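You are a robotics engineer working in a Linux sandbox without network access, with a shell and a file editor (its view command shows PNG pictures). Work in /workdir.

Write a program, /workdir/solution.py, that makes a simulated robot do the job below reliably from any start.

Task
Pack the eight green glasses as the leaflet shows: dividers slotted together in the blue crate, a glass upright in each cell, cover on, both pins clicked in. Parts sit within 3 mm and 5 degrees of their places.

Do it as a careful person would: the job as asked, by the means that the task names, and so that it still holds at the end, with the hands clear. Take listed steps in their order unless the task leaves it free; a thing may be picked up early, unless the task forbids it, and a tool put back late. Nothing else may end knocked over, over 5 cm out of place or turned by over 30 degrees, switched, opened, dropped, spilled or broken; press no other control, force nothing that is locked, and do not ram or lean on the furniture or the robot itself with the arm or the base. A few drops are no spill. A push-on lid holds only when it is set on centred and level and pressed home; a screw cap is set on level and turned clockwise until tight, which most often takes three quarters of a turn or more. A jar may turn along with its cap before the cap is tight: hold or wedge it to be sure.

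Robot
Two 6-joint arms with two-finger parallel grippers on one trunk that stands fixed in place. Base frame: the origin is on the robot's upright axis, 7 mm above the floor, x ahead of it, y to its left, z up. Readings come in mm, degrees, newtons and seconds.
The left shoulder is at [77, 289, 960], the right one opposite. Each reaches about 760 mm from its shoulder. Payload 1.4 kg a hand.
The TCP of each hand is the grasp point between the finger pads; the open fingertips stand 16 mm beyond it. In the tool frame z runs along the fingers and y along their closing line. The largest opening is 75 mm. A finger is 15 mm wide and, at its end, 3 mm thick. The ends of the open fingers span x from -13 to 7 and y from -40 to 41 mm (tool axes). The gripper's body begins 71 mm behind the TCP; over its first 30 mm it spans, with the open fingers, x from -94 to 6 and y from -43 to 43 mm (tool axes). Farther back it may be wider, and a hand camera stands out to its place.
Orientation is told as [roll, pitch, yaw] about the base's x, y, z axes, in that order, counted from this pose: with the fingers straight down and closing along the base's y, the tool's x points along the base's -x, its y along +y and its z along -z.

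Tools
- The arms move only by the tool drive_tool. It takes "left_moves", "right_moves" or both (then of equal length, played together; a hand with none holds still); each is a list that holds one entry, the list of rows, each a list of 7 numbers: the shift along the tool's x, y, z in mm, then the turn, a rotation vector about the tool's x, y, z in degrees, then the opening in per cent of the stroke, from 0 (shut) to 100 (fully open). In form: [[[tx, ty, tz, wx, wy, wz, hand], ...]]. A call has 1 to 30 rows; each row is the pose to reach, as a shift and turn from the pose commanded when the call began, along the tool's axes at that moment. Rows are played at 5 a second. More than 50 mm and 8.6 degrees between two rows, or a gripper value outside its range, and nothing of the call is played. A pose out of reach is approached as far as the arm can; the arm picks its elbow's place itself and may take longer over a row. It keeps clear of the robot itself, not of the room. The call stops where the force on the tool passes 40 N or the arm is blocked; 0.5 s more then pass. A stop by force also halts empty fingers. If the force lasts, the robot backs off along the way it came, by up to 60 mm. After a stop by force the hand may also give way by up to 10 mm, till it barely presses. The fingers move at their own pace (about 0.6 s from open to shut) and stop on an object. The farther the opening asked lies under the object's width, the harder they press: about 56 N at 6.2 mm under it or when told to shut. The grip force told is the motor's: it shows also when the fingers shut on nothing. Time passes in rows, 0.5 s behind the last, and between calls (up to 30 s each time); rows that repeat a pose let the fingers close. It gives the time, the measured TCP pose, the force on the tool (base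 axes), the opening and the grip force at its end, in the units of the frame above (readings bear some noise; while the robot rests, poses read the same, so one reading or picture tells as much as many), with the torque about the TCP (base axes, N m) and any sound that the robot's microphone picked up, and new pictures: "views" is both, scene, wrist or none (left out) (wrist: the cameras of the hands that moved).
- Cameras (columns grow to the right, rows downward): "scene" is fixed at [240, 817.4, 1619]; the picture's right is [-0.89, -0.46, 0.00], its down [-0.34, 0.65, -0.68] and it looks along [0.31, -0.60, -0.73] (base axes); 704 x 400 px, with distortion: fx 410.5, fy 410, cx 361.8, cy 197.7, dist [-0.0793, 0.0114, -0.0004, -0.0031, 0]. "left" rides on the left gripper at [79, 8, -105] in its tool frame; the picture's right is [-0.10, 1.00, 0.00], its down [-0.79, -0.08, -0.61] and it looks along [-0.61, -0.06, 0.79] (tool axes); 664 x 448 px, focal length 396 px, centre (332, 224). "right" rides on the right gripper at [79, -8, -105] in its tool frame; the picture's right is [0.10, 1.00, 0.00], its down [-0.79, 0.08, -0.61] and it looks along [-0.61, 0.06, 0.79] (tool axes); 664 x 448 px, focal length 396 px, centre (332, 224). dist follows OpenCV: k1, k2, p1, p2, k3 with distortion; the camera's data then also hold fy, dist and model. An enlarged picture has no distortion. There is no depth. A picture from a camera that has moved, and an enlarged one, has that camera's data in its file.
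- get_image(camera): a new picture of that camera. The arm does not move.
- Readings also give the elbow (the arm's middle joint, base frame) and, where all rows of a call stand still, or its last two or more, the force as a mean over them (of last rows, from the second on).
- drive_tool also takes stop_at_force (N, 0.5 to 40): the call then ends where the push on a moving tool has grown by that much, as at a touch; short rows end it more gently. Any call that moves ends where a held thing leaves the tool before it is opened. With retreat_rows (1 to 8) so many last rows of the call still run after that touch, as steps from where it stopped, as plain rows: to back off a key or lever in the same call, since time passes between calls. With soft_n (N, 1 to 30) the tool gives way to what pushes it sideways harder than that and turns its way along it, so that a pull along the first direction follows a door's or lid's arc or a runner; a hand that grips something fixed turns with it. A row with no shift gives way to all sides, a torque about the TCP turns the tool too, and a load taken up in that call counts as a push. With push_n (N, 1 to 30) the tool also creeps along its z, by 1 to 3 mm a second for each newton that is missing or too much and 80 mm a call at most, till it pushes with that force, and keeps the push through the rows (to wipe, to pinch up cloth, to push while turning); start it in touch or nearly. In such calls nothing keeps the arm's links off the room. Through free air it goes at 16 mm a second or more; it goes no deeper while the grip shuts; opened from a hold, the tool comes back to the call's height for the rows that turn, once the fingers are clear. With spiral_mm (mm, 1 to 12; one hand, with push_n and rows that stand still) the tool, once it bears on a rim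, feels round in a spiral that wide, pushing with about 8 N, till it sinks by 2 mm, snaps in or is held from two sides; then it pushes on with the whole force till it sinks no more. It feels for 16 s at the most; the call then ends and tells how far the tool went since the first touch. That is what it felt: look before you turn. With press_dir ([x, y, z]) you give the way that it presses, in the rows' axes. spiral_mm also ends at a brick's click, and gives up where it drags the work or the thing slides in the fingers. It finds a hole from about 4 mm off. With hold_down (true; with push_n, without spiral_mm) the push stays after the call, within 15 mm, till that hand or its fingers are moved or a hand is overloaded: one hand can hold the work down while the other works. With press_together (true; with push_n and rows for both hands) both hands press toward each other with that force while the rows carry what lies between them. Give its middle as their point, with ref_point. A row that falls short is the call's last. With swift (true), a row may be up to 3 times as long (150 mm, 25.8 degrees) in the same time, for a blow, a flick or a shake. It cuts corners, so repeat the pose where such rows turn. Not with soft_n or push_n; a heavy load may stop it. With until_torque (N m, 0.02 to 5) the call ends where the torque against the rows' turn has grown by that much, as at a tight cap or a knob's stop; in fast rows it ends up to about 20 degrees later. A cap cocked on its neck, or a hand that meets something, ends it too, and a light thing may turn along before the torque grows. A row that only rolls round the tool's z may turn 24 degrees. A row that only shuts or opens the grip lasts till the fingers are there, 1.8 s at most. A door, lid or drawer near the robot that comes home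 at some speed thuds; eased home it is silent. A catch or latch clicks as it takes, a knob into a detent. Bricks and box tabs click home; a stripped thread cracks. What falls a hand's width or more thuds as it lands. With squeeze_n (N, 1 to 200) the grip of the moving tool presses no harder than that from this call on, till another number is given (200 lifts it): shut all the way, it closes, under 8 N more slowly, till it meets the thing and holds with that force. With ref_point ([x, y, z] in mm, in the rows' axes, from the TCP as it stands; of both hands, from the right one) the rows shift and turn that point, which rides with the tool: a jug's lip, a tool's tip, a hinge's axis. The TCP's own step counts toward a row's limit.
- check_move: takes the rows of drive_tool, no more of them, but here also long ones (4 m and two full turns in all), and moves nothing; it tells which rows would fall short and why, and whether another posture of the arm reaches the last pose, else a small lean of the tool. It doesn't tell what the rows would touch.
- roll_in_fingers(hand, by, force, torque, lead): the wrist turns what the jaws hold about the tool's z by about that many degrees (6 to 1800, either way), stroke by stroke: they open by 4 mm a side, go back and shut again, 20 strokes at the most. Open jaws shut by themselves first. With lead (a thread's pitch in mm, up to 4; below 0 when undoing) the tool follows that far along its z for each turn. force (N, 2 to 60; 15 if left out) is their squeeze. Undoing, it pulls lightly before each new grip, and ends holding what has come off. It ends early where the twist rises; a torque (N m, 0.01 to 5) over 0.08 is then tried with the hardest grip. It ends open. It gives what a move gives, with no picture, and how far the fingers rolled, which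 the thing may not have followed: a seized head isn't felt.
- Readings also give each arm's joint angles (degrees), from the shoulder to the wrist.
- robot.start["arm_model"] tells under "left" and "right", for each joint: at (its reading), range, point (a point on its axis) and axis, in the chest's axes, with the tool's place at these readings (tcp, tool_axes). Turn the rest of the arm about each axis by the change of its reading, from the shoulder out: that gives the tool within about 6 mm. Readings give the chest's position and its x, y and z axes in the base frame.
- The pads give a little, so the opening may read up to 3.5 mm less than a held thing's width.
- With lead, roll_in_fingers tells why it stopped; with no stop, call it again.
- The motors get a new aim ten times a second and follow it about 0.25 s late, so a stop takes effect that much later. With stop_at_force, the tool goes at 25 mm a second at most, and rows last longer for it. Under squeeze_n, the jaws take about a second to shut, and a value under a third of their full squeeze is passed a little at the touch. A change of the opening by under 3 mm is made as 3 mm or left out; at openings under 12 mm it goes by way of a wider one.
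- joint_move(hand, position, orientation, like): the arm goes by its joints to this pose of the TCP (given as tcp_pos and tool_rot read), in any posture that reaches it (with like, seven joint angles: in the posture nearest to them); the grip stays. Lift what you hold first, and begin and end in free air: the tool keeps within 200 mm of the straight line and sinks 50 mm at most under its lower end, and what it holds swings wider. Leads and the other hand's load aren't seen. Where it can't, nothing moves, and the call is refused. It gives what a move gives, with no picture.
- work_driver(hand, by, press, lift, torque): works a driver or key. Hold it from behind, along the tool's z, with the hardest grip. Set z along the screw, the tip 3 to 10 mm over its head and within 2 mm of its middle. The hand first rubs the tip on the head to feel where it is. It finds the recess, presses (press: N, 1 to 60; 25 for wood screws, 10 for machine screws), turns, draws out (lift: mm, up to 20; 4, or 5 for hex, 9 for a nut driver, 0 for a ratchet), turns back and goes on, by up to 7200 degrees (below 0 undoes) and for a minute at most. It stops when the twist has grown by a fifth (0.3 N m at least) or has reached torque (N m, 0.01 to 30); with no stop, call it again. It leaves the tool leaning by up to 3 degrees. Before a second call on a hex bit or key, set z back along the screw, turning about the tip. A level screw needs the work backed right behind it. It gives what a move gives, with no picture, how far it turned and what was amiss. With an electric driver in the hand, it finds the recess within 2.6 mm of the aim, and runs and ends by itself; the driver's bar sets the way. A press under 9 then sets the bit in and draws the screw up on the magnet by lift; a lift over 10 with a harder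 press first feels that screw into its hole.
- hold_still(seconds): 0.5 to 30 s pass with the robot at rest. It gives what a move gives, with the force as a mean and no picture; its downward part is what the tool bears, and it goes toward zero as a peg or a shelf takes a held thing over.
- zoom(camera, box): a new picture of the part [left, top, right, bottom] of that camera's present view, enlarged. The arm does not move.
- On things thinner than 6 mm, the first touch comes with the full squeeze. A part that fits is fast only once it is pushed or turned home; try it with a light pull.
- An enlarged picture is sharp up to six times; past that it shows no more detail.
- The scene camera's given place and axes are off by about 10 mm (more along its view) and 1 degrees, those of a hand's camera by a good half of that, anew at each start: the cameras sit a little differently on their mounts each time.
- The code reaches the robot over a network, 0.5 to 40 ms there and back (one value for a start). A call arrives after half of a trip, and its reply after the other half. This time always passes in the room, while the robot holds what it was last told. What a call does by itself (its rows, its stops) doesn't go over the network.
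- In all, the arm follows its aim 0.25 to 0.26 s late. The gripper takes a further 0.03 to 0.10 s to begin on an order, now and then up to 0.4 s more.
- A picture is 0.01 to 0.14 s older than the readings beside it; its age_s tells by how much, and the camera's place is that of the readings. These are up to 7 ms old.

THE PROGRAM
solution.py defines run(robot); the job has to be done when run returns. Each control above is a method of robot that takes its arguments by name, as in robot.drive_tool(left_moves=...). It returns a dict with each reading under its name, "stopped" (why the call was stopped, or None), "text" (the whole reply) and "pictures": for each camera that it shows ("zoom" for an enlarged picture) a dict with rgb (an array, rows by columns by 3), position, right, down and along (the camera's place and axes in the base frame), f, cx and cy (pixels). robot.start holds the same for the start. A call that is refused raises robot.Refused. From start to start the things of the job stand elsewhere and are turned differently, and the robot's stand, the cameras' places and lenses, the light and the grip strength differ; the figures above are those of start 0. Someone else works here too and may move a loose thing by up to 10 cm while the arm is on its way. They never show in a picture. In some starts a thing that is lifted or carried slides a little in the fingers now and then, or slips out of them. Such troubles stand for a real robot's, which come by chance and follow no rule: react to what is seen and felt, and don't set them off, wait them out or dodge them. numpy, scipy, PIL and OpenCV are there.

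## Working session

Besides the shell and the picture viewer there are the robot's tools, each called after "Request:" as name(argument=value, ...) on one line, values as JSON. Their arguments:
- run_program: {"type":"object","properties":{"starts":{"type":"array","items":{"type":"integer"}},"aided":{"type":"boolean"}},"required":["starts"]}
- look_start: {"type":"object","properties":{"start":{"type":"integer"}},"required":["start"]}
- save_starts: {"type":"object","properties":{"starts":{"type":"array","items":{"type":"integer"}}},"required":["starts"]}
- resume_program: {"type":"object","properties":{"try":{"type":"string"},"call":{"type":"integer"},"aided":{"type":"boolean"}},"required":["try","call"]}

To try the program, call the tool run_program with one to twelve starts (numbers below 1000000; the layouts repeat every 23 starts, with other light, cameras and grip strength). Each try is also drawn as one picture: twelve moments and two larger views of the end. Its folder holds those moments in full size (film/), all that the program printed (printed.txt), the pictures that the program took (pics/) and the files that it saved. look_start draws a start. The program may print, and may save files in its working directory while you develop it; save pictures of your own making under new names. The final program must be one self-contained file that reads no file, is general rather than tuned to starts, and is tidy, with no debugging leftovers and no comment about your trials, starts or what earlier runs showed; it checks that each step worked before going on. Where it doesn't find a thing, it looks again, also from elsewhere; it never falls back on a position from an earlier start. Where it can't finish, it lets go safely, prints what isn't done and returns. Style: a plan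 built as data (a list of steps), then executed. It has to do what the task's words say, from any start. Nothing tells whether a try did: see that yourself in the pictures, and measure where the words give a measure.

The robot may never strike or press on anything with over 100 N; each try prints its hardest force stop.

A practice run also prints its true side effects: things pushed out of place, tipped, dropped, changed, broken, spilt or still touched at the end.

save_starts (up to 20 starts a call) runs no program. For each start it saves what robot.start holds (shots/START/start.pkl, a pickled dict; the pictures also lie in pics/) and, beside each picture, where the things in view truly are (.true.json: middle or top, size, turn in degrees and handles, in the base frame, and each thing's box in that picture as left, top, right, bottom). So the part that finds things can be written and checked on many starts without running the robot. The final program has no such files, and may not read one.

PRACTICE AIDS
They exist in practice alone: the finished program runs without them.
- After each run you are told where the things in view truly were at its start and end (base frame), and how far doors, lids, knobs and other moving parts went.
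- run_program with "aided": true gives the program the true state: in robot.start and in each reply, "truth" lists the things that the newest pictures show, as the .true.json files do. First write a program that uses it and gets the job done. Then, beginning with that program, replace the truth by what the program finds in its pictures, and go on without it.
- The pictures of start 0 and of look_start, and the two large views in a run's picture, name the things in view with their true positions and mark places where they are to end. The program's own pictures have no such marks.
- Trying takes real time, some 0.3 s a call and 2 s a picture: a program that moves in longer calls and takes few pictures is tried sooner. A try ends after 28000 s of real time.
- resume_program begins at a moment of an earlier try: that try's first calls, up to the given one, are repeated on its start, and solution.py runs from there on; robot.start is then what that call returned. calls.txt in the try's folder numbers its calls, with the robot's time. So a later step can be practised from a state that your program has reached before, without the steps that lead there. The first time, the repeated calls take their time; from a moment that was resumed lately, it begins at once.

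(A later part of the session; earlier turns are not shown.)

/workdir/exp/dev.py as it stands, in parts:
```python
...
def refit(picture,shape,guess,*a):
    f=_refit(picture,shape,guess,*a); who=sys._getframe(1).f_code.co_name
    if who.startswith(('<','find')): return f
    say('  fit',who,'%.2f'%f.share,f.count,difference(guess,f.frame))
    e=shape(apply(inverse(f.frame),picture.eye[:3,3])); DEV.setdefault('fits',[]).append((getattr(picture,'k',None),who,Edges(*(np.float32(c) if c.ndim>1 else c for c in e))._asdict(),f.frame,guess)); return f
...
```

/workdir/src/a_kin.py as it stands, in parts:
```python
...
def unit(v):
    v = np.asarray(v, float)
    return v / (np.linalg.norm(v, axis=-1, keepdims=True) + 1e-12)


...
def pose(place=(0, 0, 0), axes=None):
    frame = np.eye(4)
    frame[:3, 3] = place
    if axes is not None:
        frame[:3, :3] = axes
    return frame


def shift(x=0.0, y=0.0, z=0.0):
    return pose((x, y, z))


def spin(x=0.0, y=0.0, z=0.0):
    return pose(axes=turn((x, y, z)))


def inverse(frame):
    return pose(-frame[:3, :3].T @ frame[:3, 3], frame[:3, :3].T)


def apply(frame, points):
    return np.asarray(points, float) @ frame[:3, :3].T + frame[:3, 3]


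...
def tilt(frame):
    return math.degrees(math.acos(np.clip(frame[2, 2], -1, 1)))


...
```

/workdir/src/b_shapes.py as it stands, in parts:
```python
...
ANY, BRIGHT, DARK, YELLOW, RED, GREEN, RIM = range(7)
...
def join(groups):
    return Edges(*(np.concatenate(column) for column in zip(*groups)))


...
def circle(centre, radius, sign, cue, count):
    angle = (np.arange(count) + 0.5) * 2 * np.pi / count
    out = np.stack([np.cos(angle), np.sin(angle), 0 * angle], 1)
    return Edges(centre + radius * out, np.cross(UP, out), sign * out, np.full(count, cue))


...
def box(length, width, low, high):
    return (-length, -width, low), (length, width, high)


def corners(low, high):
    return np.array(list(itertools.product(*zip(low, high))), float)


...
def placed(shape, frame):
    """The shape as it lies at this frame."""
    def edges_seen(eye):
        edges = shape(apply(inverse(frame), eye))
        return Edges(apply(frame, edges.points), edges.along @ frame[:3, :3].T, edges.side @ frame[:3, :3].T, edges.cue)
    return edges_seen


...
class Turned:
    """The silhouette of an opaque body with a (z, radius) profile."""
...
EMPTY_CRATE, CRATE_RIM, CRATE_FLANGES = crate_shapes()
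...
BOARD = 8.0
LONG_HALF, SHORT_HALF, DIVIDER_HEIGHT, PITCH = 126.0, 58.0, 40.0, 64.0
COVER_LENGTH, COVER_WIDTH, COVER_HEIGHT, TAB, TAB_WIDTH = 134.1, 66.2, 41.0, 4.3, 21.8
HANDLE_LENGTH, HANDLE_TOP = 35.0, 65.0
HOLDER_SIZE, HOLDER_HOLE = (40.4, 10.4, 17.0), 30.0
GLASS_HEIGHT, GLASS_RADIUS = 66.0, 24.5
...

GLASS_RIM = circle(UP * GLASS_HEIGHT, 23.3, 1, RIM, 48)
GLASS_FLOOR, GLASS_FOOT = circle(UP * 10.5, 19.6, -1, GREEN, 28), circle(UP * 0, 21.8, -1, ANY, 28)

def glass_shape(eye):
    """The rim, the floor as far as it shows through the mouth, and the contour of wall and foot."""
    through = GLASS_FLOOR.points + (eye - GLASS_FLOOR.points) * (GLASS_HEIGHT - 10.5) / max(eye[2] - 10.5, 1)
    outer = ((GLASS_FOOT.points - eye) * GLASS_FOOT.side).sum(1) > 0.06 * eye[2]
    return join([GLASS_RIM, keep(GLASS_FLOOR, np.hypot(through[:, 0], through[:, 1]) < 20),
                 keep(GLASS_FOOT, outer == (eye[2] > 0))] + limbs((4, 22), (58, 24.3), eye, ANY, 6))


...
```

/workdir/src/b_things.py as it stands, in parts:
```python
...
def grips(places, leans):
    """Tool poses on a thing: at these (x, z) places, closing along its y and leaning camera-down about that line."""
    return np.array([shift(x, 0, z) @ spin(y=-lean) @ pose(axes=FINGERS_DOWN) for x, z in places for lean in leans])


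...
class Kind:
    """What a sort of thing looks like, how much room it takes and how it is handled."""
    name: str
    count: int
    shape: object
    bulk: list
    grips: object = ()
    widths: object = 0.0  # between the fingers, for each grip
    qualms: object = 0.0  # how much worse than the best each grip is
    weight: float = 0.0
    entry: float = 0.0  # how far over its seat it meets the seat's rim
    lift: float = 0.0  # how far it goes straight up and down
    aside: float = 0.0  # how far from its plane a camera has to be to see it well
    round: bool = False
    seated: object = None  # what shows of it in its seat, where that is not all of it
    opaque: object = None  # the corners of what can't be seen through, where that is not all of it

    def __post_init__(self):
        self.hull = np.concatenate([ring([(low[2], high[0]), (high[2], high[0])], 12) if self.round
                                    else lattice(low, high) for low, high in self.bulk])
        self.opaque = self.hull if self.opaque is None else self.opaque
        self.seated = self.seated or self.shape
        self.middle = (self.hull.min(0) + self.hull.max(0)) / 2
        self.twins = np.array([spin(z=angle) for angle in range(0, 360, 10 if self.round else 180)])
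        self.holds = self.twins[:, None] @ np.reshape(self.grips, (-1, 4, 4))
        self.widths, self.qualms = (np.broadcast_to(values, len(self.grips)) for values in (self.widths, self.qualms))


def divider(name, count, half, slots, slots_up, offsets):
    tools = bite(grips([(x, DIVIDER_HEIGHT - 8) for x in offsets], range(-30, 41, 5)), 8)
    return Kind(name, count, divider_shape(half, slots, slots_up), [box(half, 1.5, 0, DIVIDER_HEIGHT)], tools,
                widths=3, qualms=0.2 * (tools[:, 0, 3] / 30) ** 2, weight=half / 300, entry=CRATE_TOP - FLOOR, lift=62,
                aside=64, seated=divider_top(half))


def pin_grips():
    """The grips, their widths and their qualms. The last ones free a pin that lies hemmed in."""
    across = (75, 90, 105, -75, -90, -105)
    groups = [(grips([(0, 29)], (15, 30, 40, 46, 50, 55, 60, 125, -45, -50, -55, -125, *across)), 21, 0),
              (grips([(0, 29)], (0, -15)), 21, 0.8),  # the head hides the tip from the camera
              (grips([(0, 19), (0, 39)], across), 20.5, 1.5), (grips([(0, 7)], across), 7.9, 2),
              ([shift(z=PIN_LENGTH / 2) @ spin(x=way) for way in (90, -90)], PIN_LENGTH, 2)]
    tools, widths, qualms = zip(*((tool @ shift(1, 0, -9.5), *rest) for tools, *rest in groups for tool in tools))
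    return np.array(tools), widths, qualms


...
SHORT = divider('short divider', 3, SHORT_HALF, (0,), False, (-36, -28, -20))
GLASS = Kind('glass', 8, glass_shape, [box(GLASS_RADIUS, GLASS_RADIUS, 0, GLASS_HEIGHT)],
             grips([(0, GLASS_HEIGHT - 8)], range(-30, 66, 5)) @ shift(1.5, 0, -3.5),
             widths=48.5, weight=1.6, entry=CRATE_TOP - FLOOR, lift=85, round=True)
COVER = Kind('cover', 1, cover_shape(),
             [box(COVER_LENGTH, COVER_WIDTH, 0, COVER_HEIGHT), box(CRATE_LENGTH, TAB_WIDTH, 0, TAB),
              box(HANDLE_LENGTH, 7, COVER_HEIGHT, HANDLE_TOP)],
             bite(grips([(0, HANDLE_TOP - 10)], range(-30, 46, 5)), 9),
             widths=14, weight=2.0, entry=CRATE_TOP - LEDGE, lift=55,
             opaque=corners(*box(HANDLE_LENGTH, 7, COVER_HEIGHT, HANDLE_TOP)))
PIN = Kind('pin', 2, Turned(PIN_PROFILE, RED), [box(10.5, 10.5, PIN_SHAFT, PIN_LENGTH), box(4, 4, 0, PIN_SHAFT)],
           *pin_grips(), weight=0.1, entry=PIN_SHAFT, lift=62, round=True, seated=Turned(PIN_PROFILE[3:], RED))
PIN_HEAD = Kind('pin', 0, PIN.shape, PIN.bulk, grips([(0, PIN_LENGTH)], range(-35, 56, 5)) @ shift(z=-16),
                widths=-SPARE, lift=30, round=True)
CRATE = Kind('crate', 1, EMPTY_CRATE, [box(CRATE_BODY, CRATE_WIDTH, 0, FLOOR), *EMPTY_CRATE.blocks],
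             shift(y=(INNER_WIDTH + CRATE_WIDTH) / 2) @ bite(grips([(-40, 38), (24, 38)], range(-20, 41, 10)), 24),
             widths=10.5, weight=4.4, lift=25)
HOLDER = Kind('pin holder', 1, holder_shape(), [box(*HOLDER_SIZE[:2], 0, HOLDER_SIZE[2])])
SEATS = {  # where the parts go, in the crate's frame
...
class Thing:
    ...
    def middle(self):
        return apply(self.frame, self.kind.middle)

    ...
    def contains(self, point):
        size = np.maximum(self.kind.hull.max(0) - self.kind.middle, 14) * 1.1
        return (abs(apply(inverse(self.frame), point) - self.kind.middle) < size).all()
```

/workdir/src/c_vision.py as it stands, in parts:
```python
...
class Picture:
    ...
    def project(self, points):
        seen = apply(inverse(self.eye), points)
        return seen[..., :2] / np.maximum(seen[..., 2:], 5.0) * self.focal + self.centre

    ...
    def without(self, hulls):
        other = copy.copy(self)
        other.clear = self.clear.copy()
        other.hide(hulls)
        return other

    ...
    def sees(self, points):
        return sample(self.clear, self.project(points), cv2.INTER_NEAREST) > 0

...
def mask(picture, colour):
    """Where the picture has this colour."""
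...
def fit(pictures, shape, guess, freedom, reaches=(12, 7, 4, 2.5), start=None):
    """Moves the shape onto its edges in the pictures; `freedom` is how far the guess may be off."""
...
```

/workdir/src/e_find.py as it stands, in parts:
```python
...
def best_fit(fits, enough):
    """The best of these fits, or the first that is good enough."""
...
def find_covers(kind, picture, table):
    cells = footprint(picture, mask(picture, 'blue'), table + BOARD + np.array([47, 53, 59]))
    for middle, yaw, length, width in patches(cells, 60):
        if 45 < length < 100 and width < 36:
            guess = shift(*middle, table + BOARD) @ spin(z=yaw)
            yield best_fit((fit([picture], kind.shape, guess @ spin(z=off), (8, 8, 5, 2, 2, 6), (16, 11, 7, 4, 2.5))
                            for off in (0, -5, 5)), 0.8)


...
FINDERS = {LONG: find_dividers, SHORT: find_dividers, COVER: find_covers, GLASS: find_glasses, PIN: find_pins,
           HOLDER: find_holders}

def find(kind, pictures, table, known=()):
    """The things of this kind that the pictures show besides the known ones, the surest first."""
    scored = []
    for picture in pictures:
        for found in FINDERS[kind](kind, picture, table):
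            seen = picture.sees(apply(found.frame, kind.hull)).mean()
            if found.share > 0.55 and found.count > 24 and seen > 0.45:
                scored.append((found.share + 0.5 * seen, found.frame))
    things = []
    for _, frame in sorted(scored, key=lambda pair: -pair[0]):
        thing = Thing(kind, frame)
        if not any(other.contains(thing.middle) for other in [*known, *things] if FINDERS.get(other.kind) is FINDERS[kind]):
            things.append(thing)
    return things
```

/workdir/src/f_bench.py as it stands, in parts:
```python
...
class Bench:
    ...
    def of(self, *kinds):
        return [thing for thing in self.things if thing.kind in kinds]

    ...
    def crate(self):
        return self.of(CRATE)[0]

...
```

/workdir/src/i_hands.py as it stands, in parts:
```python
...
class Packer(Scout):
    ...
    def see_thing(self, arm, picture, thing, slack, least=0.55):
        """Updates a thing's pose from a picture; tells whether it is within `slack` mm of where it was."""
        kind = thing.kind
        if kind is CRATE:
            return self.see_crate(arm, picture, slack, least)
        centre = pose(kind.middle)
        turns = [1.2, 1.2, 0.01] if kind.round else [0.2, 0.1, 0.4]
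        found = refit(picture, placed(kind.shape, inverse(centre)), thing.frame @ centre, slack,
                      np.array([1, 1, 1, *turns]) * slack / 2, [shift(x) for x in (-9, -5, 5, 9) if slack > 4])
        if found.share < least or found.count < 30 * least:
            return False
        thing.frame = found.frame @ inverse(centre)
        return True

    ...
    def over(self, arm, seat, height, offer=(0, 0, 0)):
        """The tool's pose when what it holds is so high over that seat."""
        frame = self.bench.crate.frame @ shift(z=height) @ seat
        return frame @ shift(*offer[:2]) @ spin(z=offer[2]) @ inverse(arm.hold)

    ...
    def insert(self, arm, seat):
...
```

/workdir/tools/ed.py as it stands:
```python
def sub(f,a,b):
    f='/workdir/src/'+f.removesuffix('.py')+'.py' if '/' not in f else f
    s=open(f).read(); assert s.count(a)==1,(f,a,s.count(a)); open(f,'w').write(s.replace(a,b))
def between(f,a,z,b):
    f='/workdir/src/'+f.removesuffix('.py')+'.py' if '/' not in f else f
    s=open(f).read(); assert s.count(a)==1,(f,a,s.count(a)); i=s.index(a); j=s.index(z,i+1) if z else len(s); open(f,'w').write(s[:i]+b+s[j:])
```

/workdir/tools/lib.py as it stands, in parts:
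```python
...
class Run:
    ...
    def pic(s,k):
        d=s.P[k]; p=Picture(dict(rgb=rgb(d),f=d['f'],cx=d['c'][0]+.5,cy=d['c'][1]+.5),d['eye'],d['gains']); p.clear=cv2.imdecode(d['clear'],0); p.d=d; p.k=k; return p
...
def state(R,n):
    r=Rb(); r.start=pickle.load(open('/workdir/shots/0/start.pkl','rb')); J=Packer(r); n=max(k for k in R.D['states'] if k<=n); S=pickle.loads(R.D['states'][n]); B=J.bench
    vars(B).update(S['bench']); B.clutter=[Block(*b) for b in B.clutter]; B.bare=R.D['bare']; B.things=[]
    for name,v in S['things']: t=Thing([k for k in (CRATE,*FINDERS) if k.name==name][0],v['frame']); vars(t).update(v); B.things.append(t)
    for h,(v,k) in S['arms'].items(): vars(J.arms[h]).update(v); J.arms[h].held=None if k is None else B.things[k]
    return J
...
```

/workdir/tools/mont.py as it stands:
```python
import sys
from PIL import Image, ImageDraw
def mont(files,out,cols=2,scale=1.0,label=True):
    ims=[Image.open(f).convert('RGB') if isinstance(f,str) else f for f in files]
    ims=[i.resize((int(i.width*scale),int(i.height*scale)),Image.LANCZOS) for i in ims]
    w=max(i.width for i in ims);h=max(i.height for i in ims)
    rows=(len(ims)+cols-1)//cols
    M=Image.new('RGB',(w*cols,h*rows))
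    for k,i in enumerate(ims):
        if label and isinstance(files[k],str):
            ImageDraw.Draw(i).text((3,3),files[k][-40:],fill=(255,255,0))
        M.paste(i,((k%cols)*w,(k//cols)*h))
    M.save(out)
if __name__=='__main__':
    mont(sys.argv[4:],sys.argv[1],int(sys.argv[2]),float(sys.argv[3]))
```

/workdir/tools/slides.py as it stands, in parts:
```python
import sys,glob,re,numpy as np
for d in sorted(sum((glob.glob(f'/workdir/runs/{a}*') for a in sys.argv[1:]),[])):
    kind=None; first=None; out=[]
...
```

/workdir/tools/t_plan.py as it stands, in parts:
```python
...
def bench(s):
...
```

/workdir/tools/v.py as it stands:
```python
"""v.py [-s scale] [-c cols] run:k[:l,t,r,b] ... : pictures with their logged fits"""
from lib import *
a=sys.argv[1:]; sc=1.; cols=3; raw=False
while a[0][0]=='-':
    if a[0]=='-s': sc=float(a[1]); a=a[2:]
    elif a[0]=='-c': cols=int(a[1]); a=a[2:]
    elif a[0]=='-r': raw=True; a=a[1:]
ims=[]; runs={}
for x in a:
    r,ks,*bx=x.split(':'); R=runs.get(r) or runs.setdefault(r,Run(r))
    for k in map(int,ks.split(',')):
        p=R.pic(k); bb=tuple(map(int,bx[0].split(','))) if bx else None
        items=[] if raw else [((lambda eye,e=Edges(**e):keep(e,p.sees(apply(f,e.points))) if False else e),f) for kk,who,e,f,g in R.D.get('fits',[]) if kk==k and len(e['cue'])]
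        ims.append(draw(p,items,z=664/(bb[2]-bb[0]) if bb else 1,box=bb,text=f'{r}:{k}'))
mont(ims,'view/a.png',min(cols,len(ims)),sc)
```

View /workdir/view/a.png

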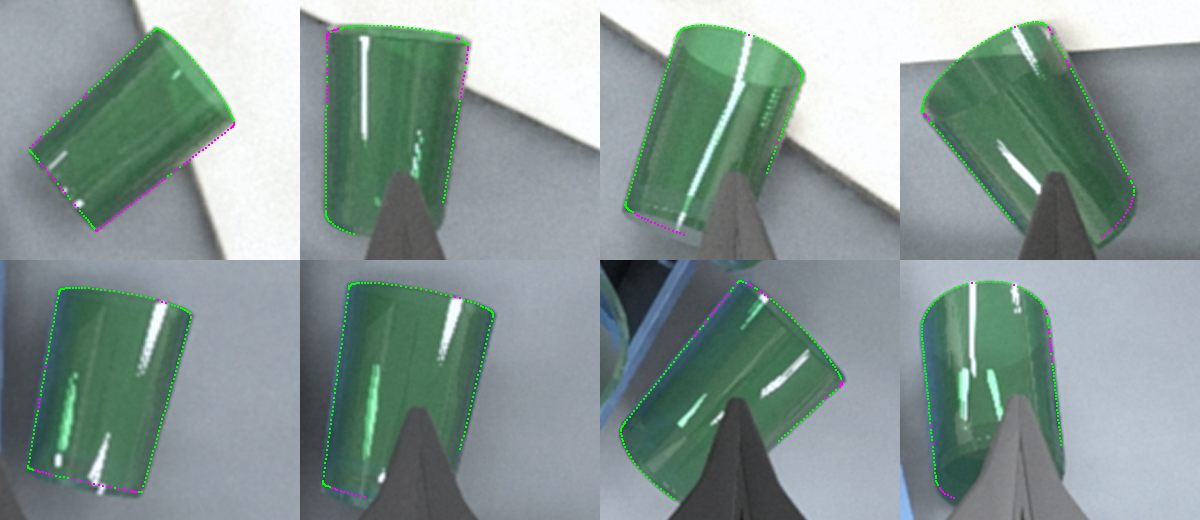

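```bash
cd /workdir && grep -c "for height in (kind.entry - 14, 12)" src/i_hands.py; cat > tools/q.py <<'E'
from lib import *
data=[]
for run,way in (('runs/022_start25',-64),('runs/022_start40',80)):
    R=Run(run)
    for name,k,t in R.D['marks']:
        if name=='glass' and t['tilt']>45:
            J=state(R,R.P[k]['n']); c=[x for x in R.P[k]['truth'] if 'blue glass' in x['name']][0]
            off=J.bench.crate.frame[:3,3]-[*c['centre'][:2],c['foot_top_z'][0]]
            data.append((R.pic(k),pose(t['centre']+off)@spin(z=way)@spin(y=t['tilt'])))
    print(off)
for z0,r0,z1,r1 in [(0,21.8,66,24.5),(1,21,66,24),(2,20.5,66,23.7),(1,20.5,66,24.2),(2,20.5,65.5,24.2),(2,20,66,24),(3,20.5,66,24),(0,20.5,66,24),(2,21,66,24.5)]:
    S=placed(Turned([(z0,r0),(z1,r1)],GREEN),shift(z=-33)); o=[]
    for p,g in data:
        f=refit(p,S,g,6,(6,6,6,10,10,.1)); b=refit(p,S,g@spin(y=180),6,(6,6,6,10,10,.1))
        o.append((f.share,b.share,(f.frame[:3,3]-g[:3,3])@unit(g[:3,3]-p.eye[:3,3]),tilt(f.frame)-tilt(g)))
    o=np.array(o); print((z0,r0,z1,r1),o.mean(0),o.std(0)[2:],(o[:,0]-o[:,1]).min().round(2))
E
python3 tools/q.py
```

```text
1
[-2.8   4.8   1.34]
[-2.34  3.6   1.02]
(0, 21.8, 66, 24.5) [ 0.81  0.67  9.77 -0.24] [2.75 3.15] 0.01
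(1, 21, 66, 24) [ 0.83  0.66  5.38 -0.55] [4.52 3.48] 0.07
(2, 20.5, 66, 23.7) [0.83 0.67 2.2  0.34] [3.96 3.66] 0.0
(1, 20.5, 66, 24.2) [0.8  0.63 3.84 0.07] [4.22 3.11] 0.05
(2, 20.5, 65.5, 24.2) [0.81 0.64 3.16 0.9 ] [4.41 4.49] -0.05
(2, 20, 66, 24) [0.79 0.64 1.67 0.66] [3.62 3.59] -0.0
(3, 20.5, 66, 24) [0.8  0.63 2.14 0.8 ] [4.47 4.78] -0.07
(0, 20.5, 66, 24) [ 0.86  0.62  4.34 -0.15] [4.16 2.64] -0.04
(2, 21, 66, 24.5) [0.78 0.63 6.55 0.9 ] [3.99 4.35] -0.12
```

```bash
cd /workdir && python3 - <<'E'
import sys; sys.path.insert(0,'tools')
from ed import *
sub('b_shapes','''def glass_shape(eye):
    """The rim, the floor as far as it shows through the mouth, and the contour of wall and foot."""
''','''def glass_shape(eye):
    """The rim, the floor as far as it shows through the mouth, and the contour; from aside, the green patch."""
    if eye[2] - GLASS_HEIGHT < 0.3 * math.hypot(eye[0], eye[1]):
        return GLASS_PATCH(eye)
''')
sub('b_shapes',"GLASS_RIM = circle","GLASS_PATCH = Turned([(0, 20.2), (GLASS_HEIGHT, 23.7)], GREEN)\nGLASS_RIM = circle")
sub('b_things',"    bulk: list\n","    bulk: list\n    colour: str = 'blue'\n")
sub('b_things',"[box(half, 1.5, 0, DIVIDER_HEIGHT)], tools,\n                widths","[box(half, 1.5, 0, DIVIDER_HEIGHT)], 'yellow', tools,\n                widths")
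sub('b_things',"0, GLASS_HEIGHT)],\n             grips([(0, GLASS_HEIGHT - 8)], range(-30, 66, 5)) @ shift(1.5, 0, -3.5),\n             widths=48.5,","0, GLASS_HEIGHT)], 'green', *glass_grips(),\n            ")
sub('b_things',"box(HANDLE_LENGTH, 7, COVER_HEIGHT, HANDLE_TOP)],\n             bite","box(HANDLE_LENGTH, 7, COVER_HEIGHT, HANDLE_TOP)], 'blue',\n             bite")
sub('b_things',"           *pin_grips(), weight","           'red', *pin_grips(), weight")
sub('b_things',"PIN.shape, PIN.bulk, grips(","PIN.shape, PIN.bulk, 'red', grips(")
sub('b_things',"*EMPTY_CRATE.blocks],\n","*EMPTY_CRATE.blocks], 'blue',\n")
sub('b_things',"    colour: str = 'blue'\n","    colour: str\n")
sub('b_things',"0, HOLDER_SIZE[2])])","0, HOLDER_SIZE[2])], 'white')")
sub('b_things','''def pin_grips():''','''def glass_grips():
    """The grips, their width and their qualms. The last ones are for a glass that has fallen over."""
    usual = grips([(0, GLASS_HEIGHT - 8)], range(-55, 66, 5))
    others = np.r_[grips([(0, 20), (0, 46)], (75, 90, 105, -75, -90, -105)), grips([(0, 12)], (130, 150, -130))]
    return np.r_[usual, others] @ shift(1.5, 0, -3.5), [48.5] * len(usual) + list(44.5 + others[:, 2, 3] / 13), \\
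        [0] * len(usual) + [2] * len(others)


def pin_grips():''')
sub('e_find','''            yield best_fit((fit([picture], kind.shape, guess @ spin(z=off), (8, 8, 5, 2, 2, 6), (16, 11, 7, 4, 2.5))
                            for off in (0, -5, 5)), 0.8)''','''            turns = [(0, 0, 0), (0, 0, -5), (0, 0, 5), (14, 0, 0), (-14, 0, 0), (0, 8, 0), (0, -8, 0)]
            yield best_fit((fit([picture], kind.shape, guess @ shift(z=53) @ spin(*off) @ shift(z=-53),
                                (8, 8, 5, 2, 2, 6), (16, 11, 7, 4, 2.5)) for off in turns), 0.8)''')
between('e_find',"def find(kind, pictures",None,'''def stances(kind):
    """Ways in which a fallen thing may rest, each with how unusual it is."""
    if kind.round:
        slants = [(spin(y=lean), lean not in (0, 87, 180)) for lean in (0, 25, 45, 60, 75, 87, 100, 120, 150, 180)]
    else:
        slants = [(spin(y=pitch) @ spin(x=roll), bool(pitch) + bool(roll % 90))
                  for pitch in (0, 10, 22, 40) for roll in range(0, 360 if pitch else 181, 15)]
    ways = np.array([spin(z=way) for way in range(0, 360, 10 if kind.round else 4)])
    return np.concatenate([ways @ slant for slant, _ in slants]), np.repeat([odd for _, odd in slants], len(ways))


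def match_outline(kind, picture, table, outline):
    """The frames of the thing's middle at which it best fills this outline."""
    turns, odd = stances(kind)
    points = kind.hull if kind.round else corners(*kind.bulk[0])
    points = (points - kind.middle) @ turns[:, :3, :3].transpose(0, 2, 1)
    ways, eye = circle(0, 1, 1, ANY, 16).points[:, :2].T, picture.eye[:3, 3]
    extent = (outline @ ways).max(0)
    costs, places = [], []
    for level in (0, BOARD, 22, 36, 49, 63, 77):
        pixels = np.tile(ways @ extent / 8, (len(turns), 1))
        for _ in range(2):
            rays = picture.rays(pixels)
            place = eye + rays * (table + level - points[..., 2:].min(1) - eye[2]) / np.minimum(rays[:, 2:], -0.2)
            lack = extent - (picture.project(points + place[:, None]) @ ways).max(1)
            pixels += lack @ ways.T / 8
        costs.append(np.mean(np.where(lack > 0, lack, -0.5 * lack), 1) * (1 + 0.15 * odd) + 0.3 * odd)
        places.append(place)
    return [pose(places[np.argmin(costs, 0)[k]][k]) @ turns[k] for k in np.argsort(np.min(costs, 0))[:10]]


def find_fallen(kind, picture, table, others):
    """Finds a thing also where it has fallen over or rests on something; `others` are known and of its colour."""
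    for level in (0, -BOARD, 20, 40, 66) if kind in (GLASS, COVER) else (0,):
        yield from FINDERS[kind](kind, picture, table + level)
    if kind in (COVER, HOLDER):
        return
    patch = mask(picture, kind.colour) * picture.without([thing.hull for thing in others]).clear
    patch = cv2.morphologyEx(cv2.morphologyEx(patch, cv2.MORPH_OPEN, np.ones((3, 3))), cv2.MORPH_CLOSE, np.ones((19, 19)))
    shape, back = placed(kind.shape, pose(-kind.middle)), pose(-kind.middle)
    outlines = cv2.findContours(patch, cv2.RETR_EXTERNAL, cv2.CHAIN_APPROX_SIMPLE)[0]
    for outline in sorted(outlines, key=cv2.contourArea)[-3:]:
        if cv2.contourArea(outline) > 400:
            found = best_fit((refit(picture, shape, guess, 5, (5, 5, 5, 5, 5, 5))
                              for guess in match_outline(kind, picture, table, outline[:, 0])), 0.97)
            yield found._replace(frame=found.frame @ back, share=found.share - 0.08)


def find(kind, pictures, table, known=(), finder=None):
    """The things of this kind that the pictures show besides the known ones, the surest first."""
    scored = []
    for picture in pictures:
        for found in (finder or FINDERS[kind])(kind, picture, table):
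            seen = picture.sees(apply(found.frame, kind.hull)).mean()
            if found.share > 0.55 and found.count > 24 and seen > 0.45:
                scored.append((found.share + 0.5 * seen, found.frame))
    things = []
    for _, frame in sorted(scored, key=lambda pair: -pair[0]):
        thing = Thing(kind, frame)
        if not any(other.contains(thing.middle) for other in [*known, *things] if FINDERS.get(other.kind) is FINDERS[kind]):
            things.append(thing)
    return things
''')
E
cat > tools/t_fall.py <<'E'
from lib import *
K={k.name:k for k in FINDERS}
for run in sorted(sum((glob.glob(f'runs/{a}*') for a in sys.argv[1:]),[])):
    R=Run(run); last=None
    for name,k,t in R.D['marks']:
        J=state(R,R.P[k]['n']); B=J.bench; kind=K[name]; p=R.pic(k); t0=time.time()
        others=[o for o in B.things if o.kind.colour==kind.colour]
        F=[f for f in find_fallen(kind,p,B.table,others) if f.count>24 and f.share>.5 and p.sees(apply(f.frame,kind.hull)).mean()>.45 and not any(o.contains(apply(f.frame,kind.middle)) for o in others if FINDERS.get(o.kind) is FINDERS[kind])]
        F.sort(key=lambda f:-f.share)
        if last!=t['centre']: print(run[5:],name,'z %.0f tilt %d'%(t['centre'][2]-B.table,t['tilt'])); last=t['centre']
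        print('  ',k,'%.1fs'%(time.time()-t0),' | '.join('%.2f %s t%.0f'%(f.share,(apply(f.frame,kind.middle)-t['centre']).round().astype(int).tolist(),tilt(f.frame)) for f in F[:3]).replace(', ',','))
E
python3 tools/t_fall.py 022
```

```text
022_start25 long divider z 49 tilt 90
   45 0.4s 
   46 0.2s 0.83 [-5,5,2] t90
   47 0.2s 0.81 [-5,5,3] t91
   48 0.2s 0.64 [-6,6,1] t89
022_start25 short divider z 71 tilt 1
   53 0.2s 
   54 0.2s 
   55 0.2s 
   56 0.2s 
022_start25 short divider z -0 tilt 90
   61 0.3s 0.92 [-4,5,2] t90 | 0.61 [-26,110,39] t91
   62 0.3s 0.92 [-5,6,1] t90
   63 0.3s 0.92 [-4,5,2] t88
   64 0.3s 0.54 [-5,12,6] t92
022_start25 short divider z 3 tilt 90
   69 0.3s 
   70 0.3s 0.57 [-3,93,45] t88
   71 0.4s 
   72 0.3s 0.55 [135,133,27] t2
022_start25 cover z 40 tilt 2
   78 0.2s 
   79 0.4s 0.90 [-5,6,1] t2 | 0.90 [-5,6,1] t2
   80 0.4s 0.91 [-6,6,1] t2 | 0.50 [-5,6,0] t5
   81 0.2s 
022_start25 glass z 40 tilt 0
   86 1.1s 0.99 [-7,3,1] t0 | 0.99 [-8,4,3] t0 | 0.98 [-7,3,0] t0
   87 0.8s 1.00 [-8,2,0] t0 | 1.00 [-8,2,0] t0 | 0.92 [-8,2,0] t0
   88 1.1s 0.96 [-5,3,-1] t1 | 0.88 [-7,4,2] t0 | 0.78 [6,2,13] t147
   89 1.0s 0.80 [-4,5,-3] t1
022_start25 glass z 26 tilt 80
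   94 0.8s 0.95 [5,-143,11] t0 | 0.93 [5,-144,8] t0 | 0.86 [5,-143,11] t1
   95 0.7s 0.72 [-7,1,-1] t89
   96 1.0s 0.93 [6,-144,11] t1 | 0.67 [9,-150,4] t1 | 0.58 [-2,-129,30] t4
   97 0.7s 0.85 [-4,3,0] t80
022_start25 pin z 17 tilt 87
   102 0.1s 1.00 [-4,4,-6] t87 | 0.92 [-3,4,-8] t87
   103 0.1s 0.90 [-5,5,-3] t88 | 0.89 [-5,5,-5] t92
   104 0.1s 0.98 [-2,3,-3] t86 | 0.90 [-2,2,-3] t86
   105 0.1s 0.97 [-3,4,-3] t88 | 0.90 [-3,5,-4] t89
022_start40 glass z 76 tilt 0
   80 0.4s 
   81 0.4s 0.73 [-1,4,5] t1
   82 0.4s 
   83 0.7s 0.69 [0,5,-2] t1
022_start40 glass z 40 tilt 0
   94 0.8s 
   95 0.6s 0.92 [0,3,1] t1
   96 1.0s 0.97 [0,3,0] t0 | 0.88 [-1,4,2] t0 | 0.79 [12,-8,7] t145
   97 1.0s 0.52 [-144,440,-13] t0
022_start40 glass z 21 tilt 87
   111 0.8s 0.83 [93,-138,15] t0 | 0.83 [93,-138,15] t0 | 0.77 [93,-138,15] t0
   112 0.8s 
   113 0.6s 0.82 [-1,6,0] t86
   114 0.9s 0.83 [91,-139,19] t1 | 0.81 [92,-138,18] t1 | 0.57 [0,13,5] t114
022_start40 glass z 40 tilt 0
   126 0.6s 0.95 [-1,4,6] t0 | 0.93 [2,5,-2] t0 | 0.93 [2,5,-2] t0
   127 0.6s 1.00 [1,6,-1] t0 | 0.92 [1,6,0] t0 | 0.77 [1,7,-6] t0
   128 0.5s 0.75 [152,-18,-18] t88 | 0.73 [5,4,-5] t2
   129 0.6s 1.00 [1,5,0] t0 | 0.94 [0,3,2] t1 | 0.90 [148,-20,-13] t91
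022_start40 pin z 9 tilt 87
   134 0.1s 0.97 [2,2,0] t86 | 0.89 [2,2,-3] t86
   135 0.1s 0.56 [6,2,20] t179
   136 0.1s 
   137 0.0s 
022_start40 cover z 39 tilt 0
   143 0.2s 
   144 0.3s 1.00 [-3,5,1] t0 | 1.00 [-3,5,1] t0 | 1.00 [-3,5,1] t0
   145 0.4s 1.00 [-2,6,2] t0 | 1.00 [-2,6,2] t0 | 1.00 [-2,6,2] t0
   146 0.1s 
```

```bash
cd /workdir && python3 tools/v.py -r -s 0.5 -c 4 25:45,54,70,94 40:111,136,80,128
```

```text
(no output)
```

View /workdir/view/a.png

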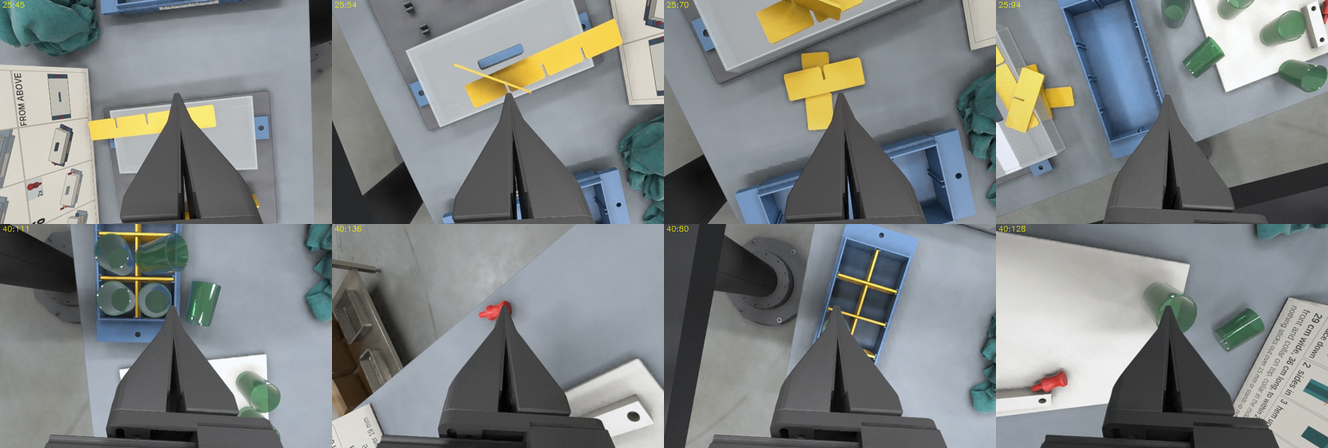

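```bash
cd /workdir && python3 - <<'E'
import sys; sys.path.insert(0,'tools')
from ed import *
sub('b_things','''        self.widths, self.qualms = (np.broadcast_to(values, len(self.grips)) for values in (self.widths, self.qualms))
''','''        self.widths, self.qualms = (np.broadcast_to(values, len(self.grips)) for values in (self.widths, self.qualms))

    def centred(self, frame):
        """What shows of a thing that is turned like this frame, as a shape about its middle."""
        return placed(GLASS_PATCH if self is GLASS and tilt(frame) > 35 else self.shape, pose(-self.middle))
''')
sub('i_hands',"placed(kind.shape, inverse(centre)), thing.frame @ centre","kind.centred(thing.frame), thing.frame @ centre")
sub('e_find',"    shape, back = placed(kind.shape, pose(-kind.middle)), pose(-kind.middle)\n","")
sub('e_find',"refit(picture, shape, guess, 5, (5, 5, 5, 5, 5, 5))","refit(picture, kind.centred(guess), guess, 5, (5, 5, 5, 5, 5, 5))")
sub('e_find',"found.frame @ back","found.frame @ pose(-kind.middle)")
E
cat > tools/q.py <<'E'
from lib import *
ims=[]
for run,k in (('runs/022_start25',94),('runs/022_start40',111)):
    R=Run(run); J=state(R,R.P[k]['n']); B=J.bench; picture=R.pic(k); kind=GLASS; others=B.of(GLASS)
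    patch = mask(picture, kind.colour) * picture.without([thing.hull for thing in others]).clear
    patch = cv2.morphologyEx(cv2.morphologyEx(patch, cv2.MORPH_OPEN, np.ones((3, 3))), cv2.MORPH_CLOSE, np.ones((19, 19)))
    for o in sorted(cv2.findContours(patch, cv2.RETR_EXTERNAL, cv2.CHAIN_APPROX_SIMPLE)[0], key=cv2.contourArea)[-4:]:
        print(k,cv2.boundingRect(o),cv2.contourArea(o),[(round(tilt(g)),round(refit(picture,kind.centred(g),g,5,(5,)*6).share,2)) for g in match_outline(kind,picture,B.table,o[:,0])])
E
python3 tools/q.py
```

```text
94 (375, 74, 81, 80) 3352.5 [(87, 0.92), (25, 0.28), (87, 0.9), (87, 0.6), (0, 0.2), (0, 0.19), (0, 0.2), (0, 0.25), (180, 0.37), (0, 0.25)]
94 (528, 21, 93, 67) 3734.0 [(180, 0.37), (180, 0.35), (180, 0.35), (0, 0.94), (180, 0.37), (0, 0.94), (0, 0.94), (180, 0.37), (0, 0.94), (0, 0.94)]
111 (377, 116, 60, 86) 3401.0 [(150, 0.52), (25, 0.26), (25, 0.19), (25, 0.16), (25, 0.22), (150, 0.46), (150, 0.56), (25, 0.28), (25, 0.25), (150, 0.61)]
111 (474, 296, 87, 81) 3762.0 [(0, 0.85), (0, 0.83), (0, 0.81), (180, 0.42), (0, 0.85), (0, 0.81), (0, 0.83), (180, 0.41), (0, 0.85), (0, 0.83)]
111 (273, 28, 104, 68) 4453.0 [(45, 0.65), (45, 0.64), (150, 0.53), (120, 0.49), (60, 0.32), (25, 0.38), (45, 0.29), (120, 0.54), (60, 0.63), (150, 0.53)]
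```

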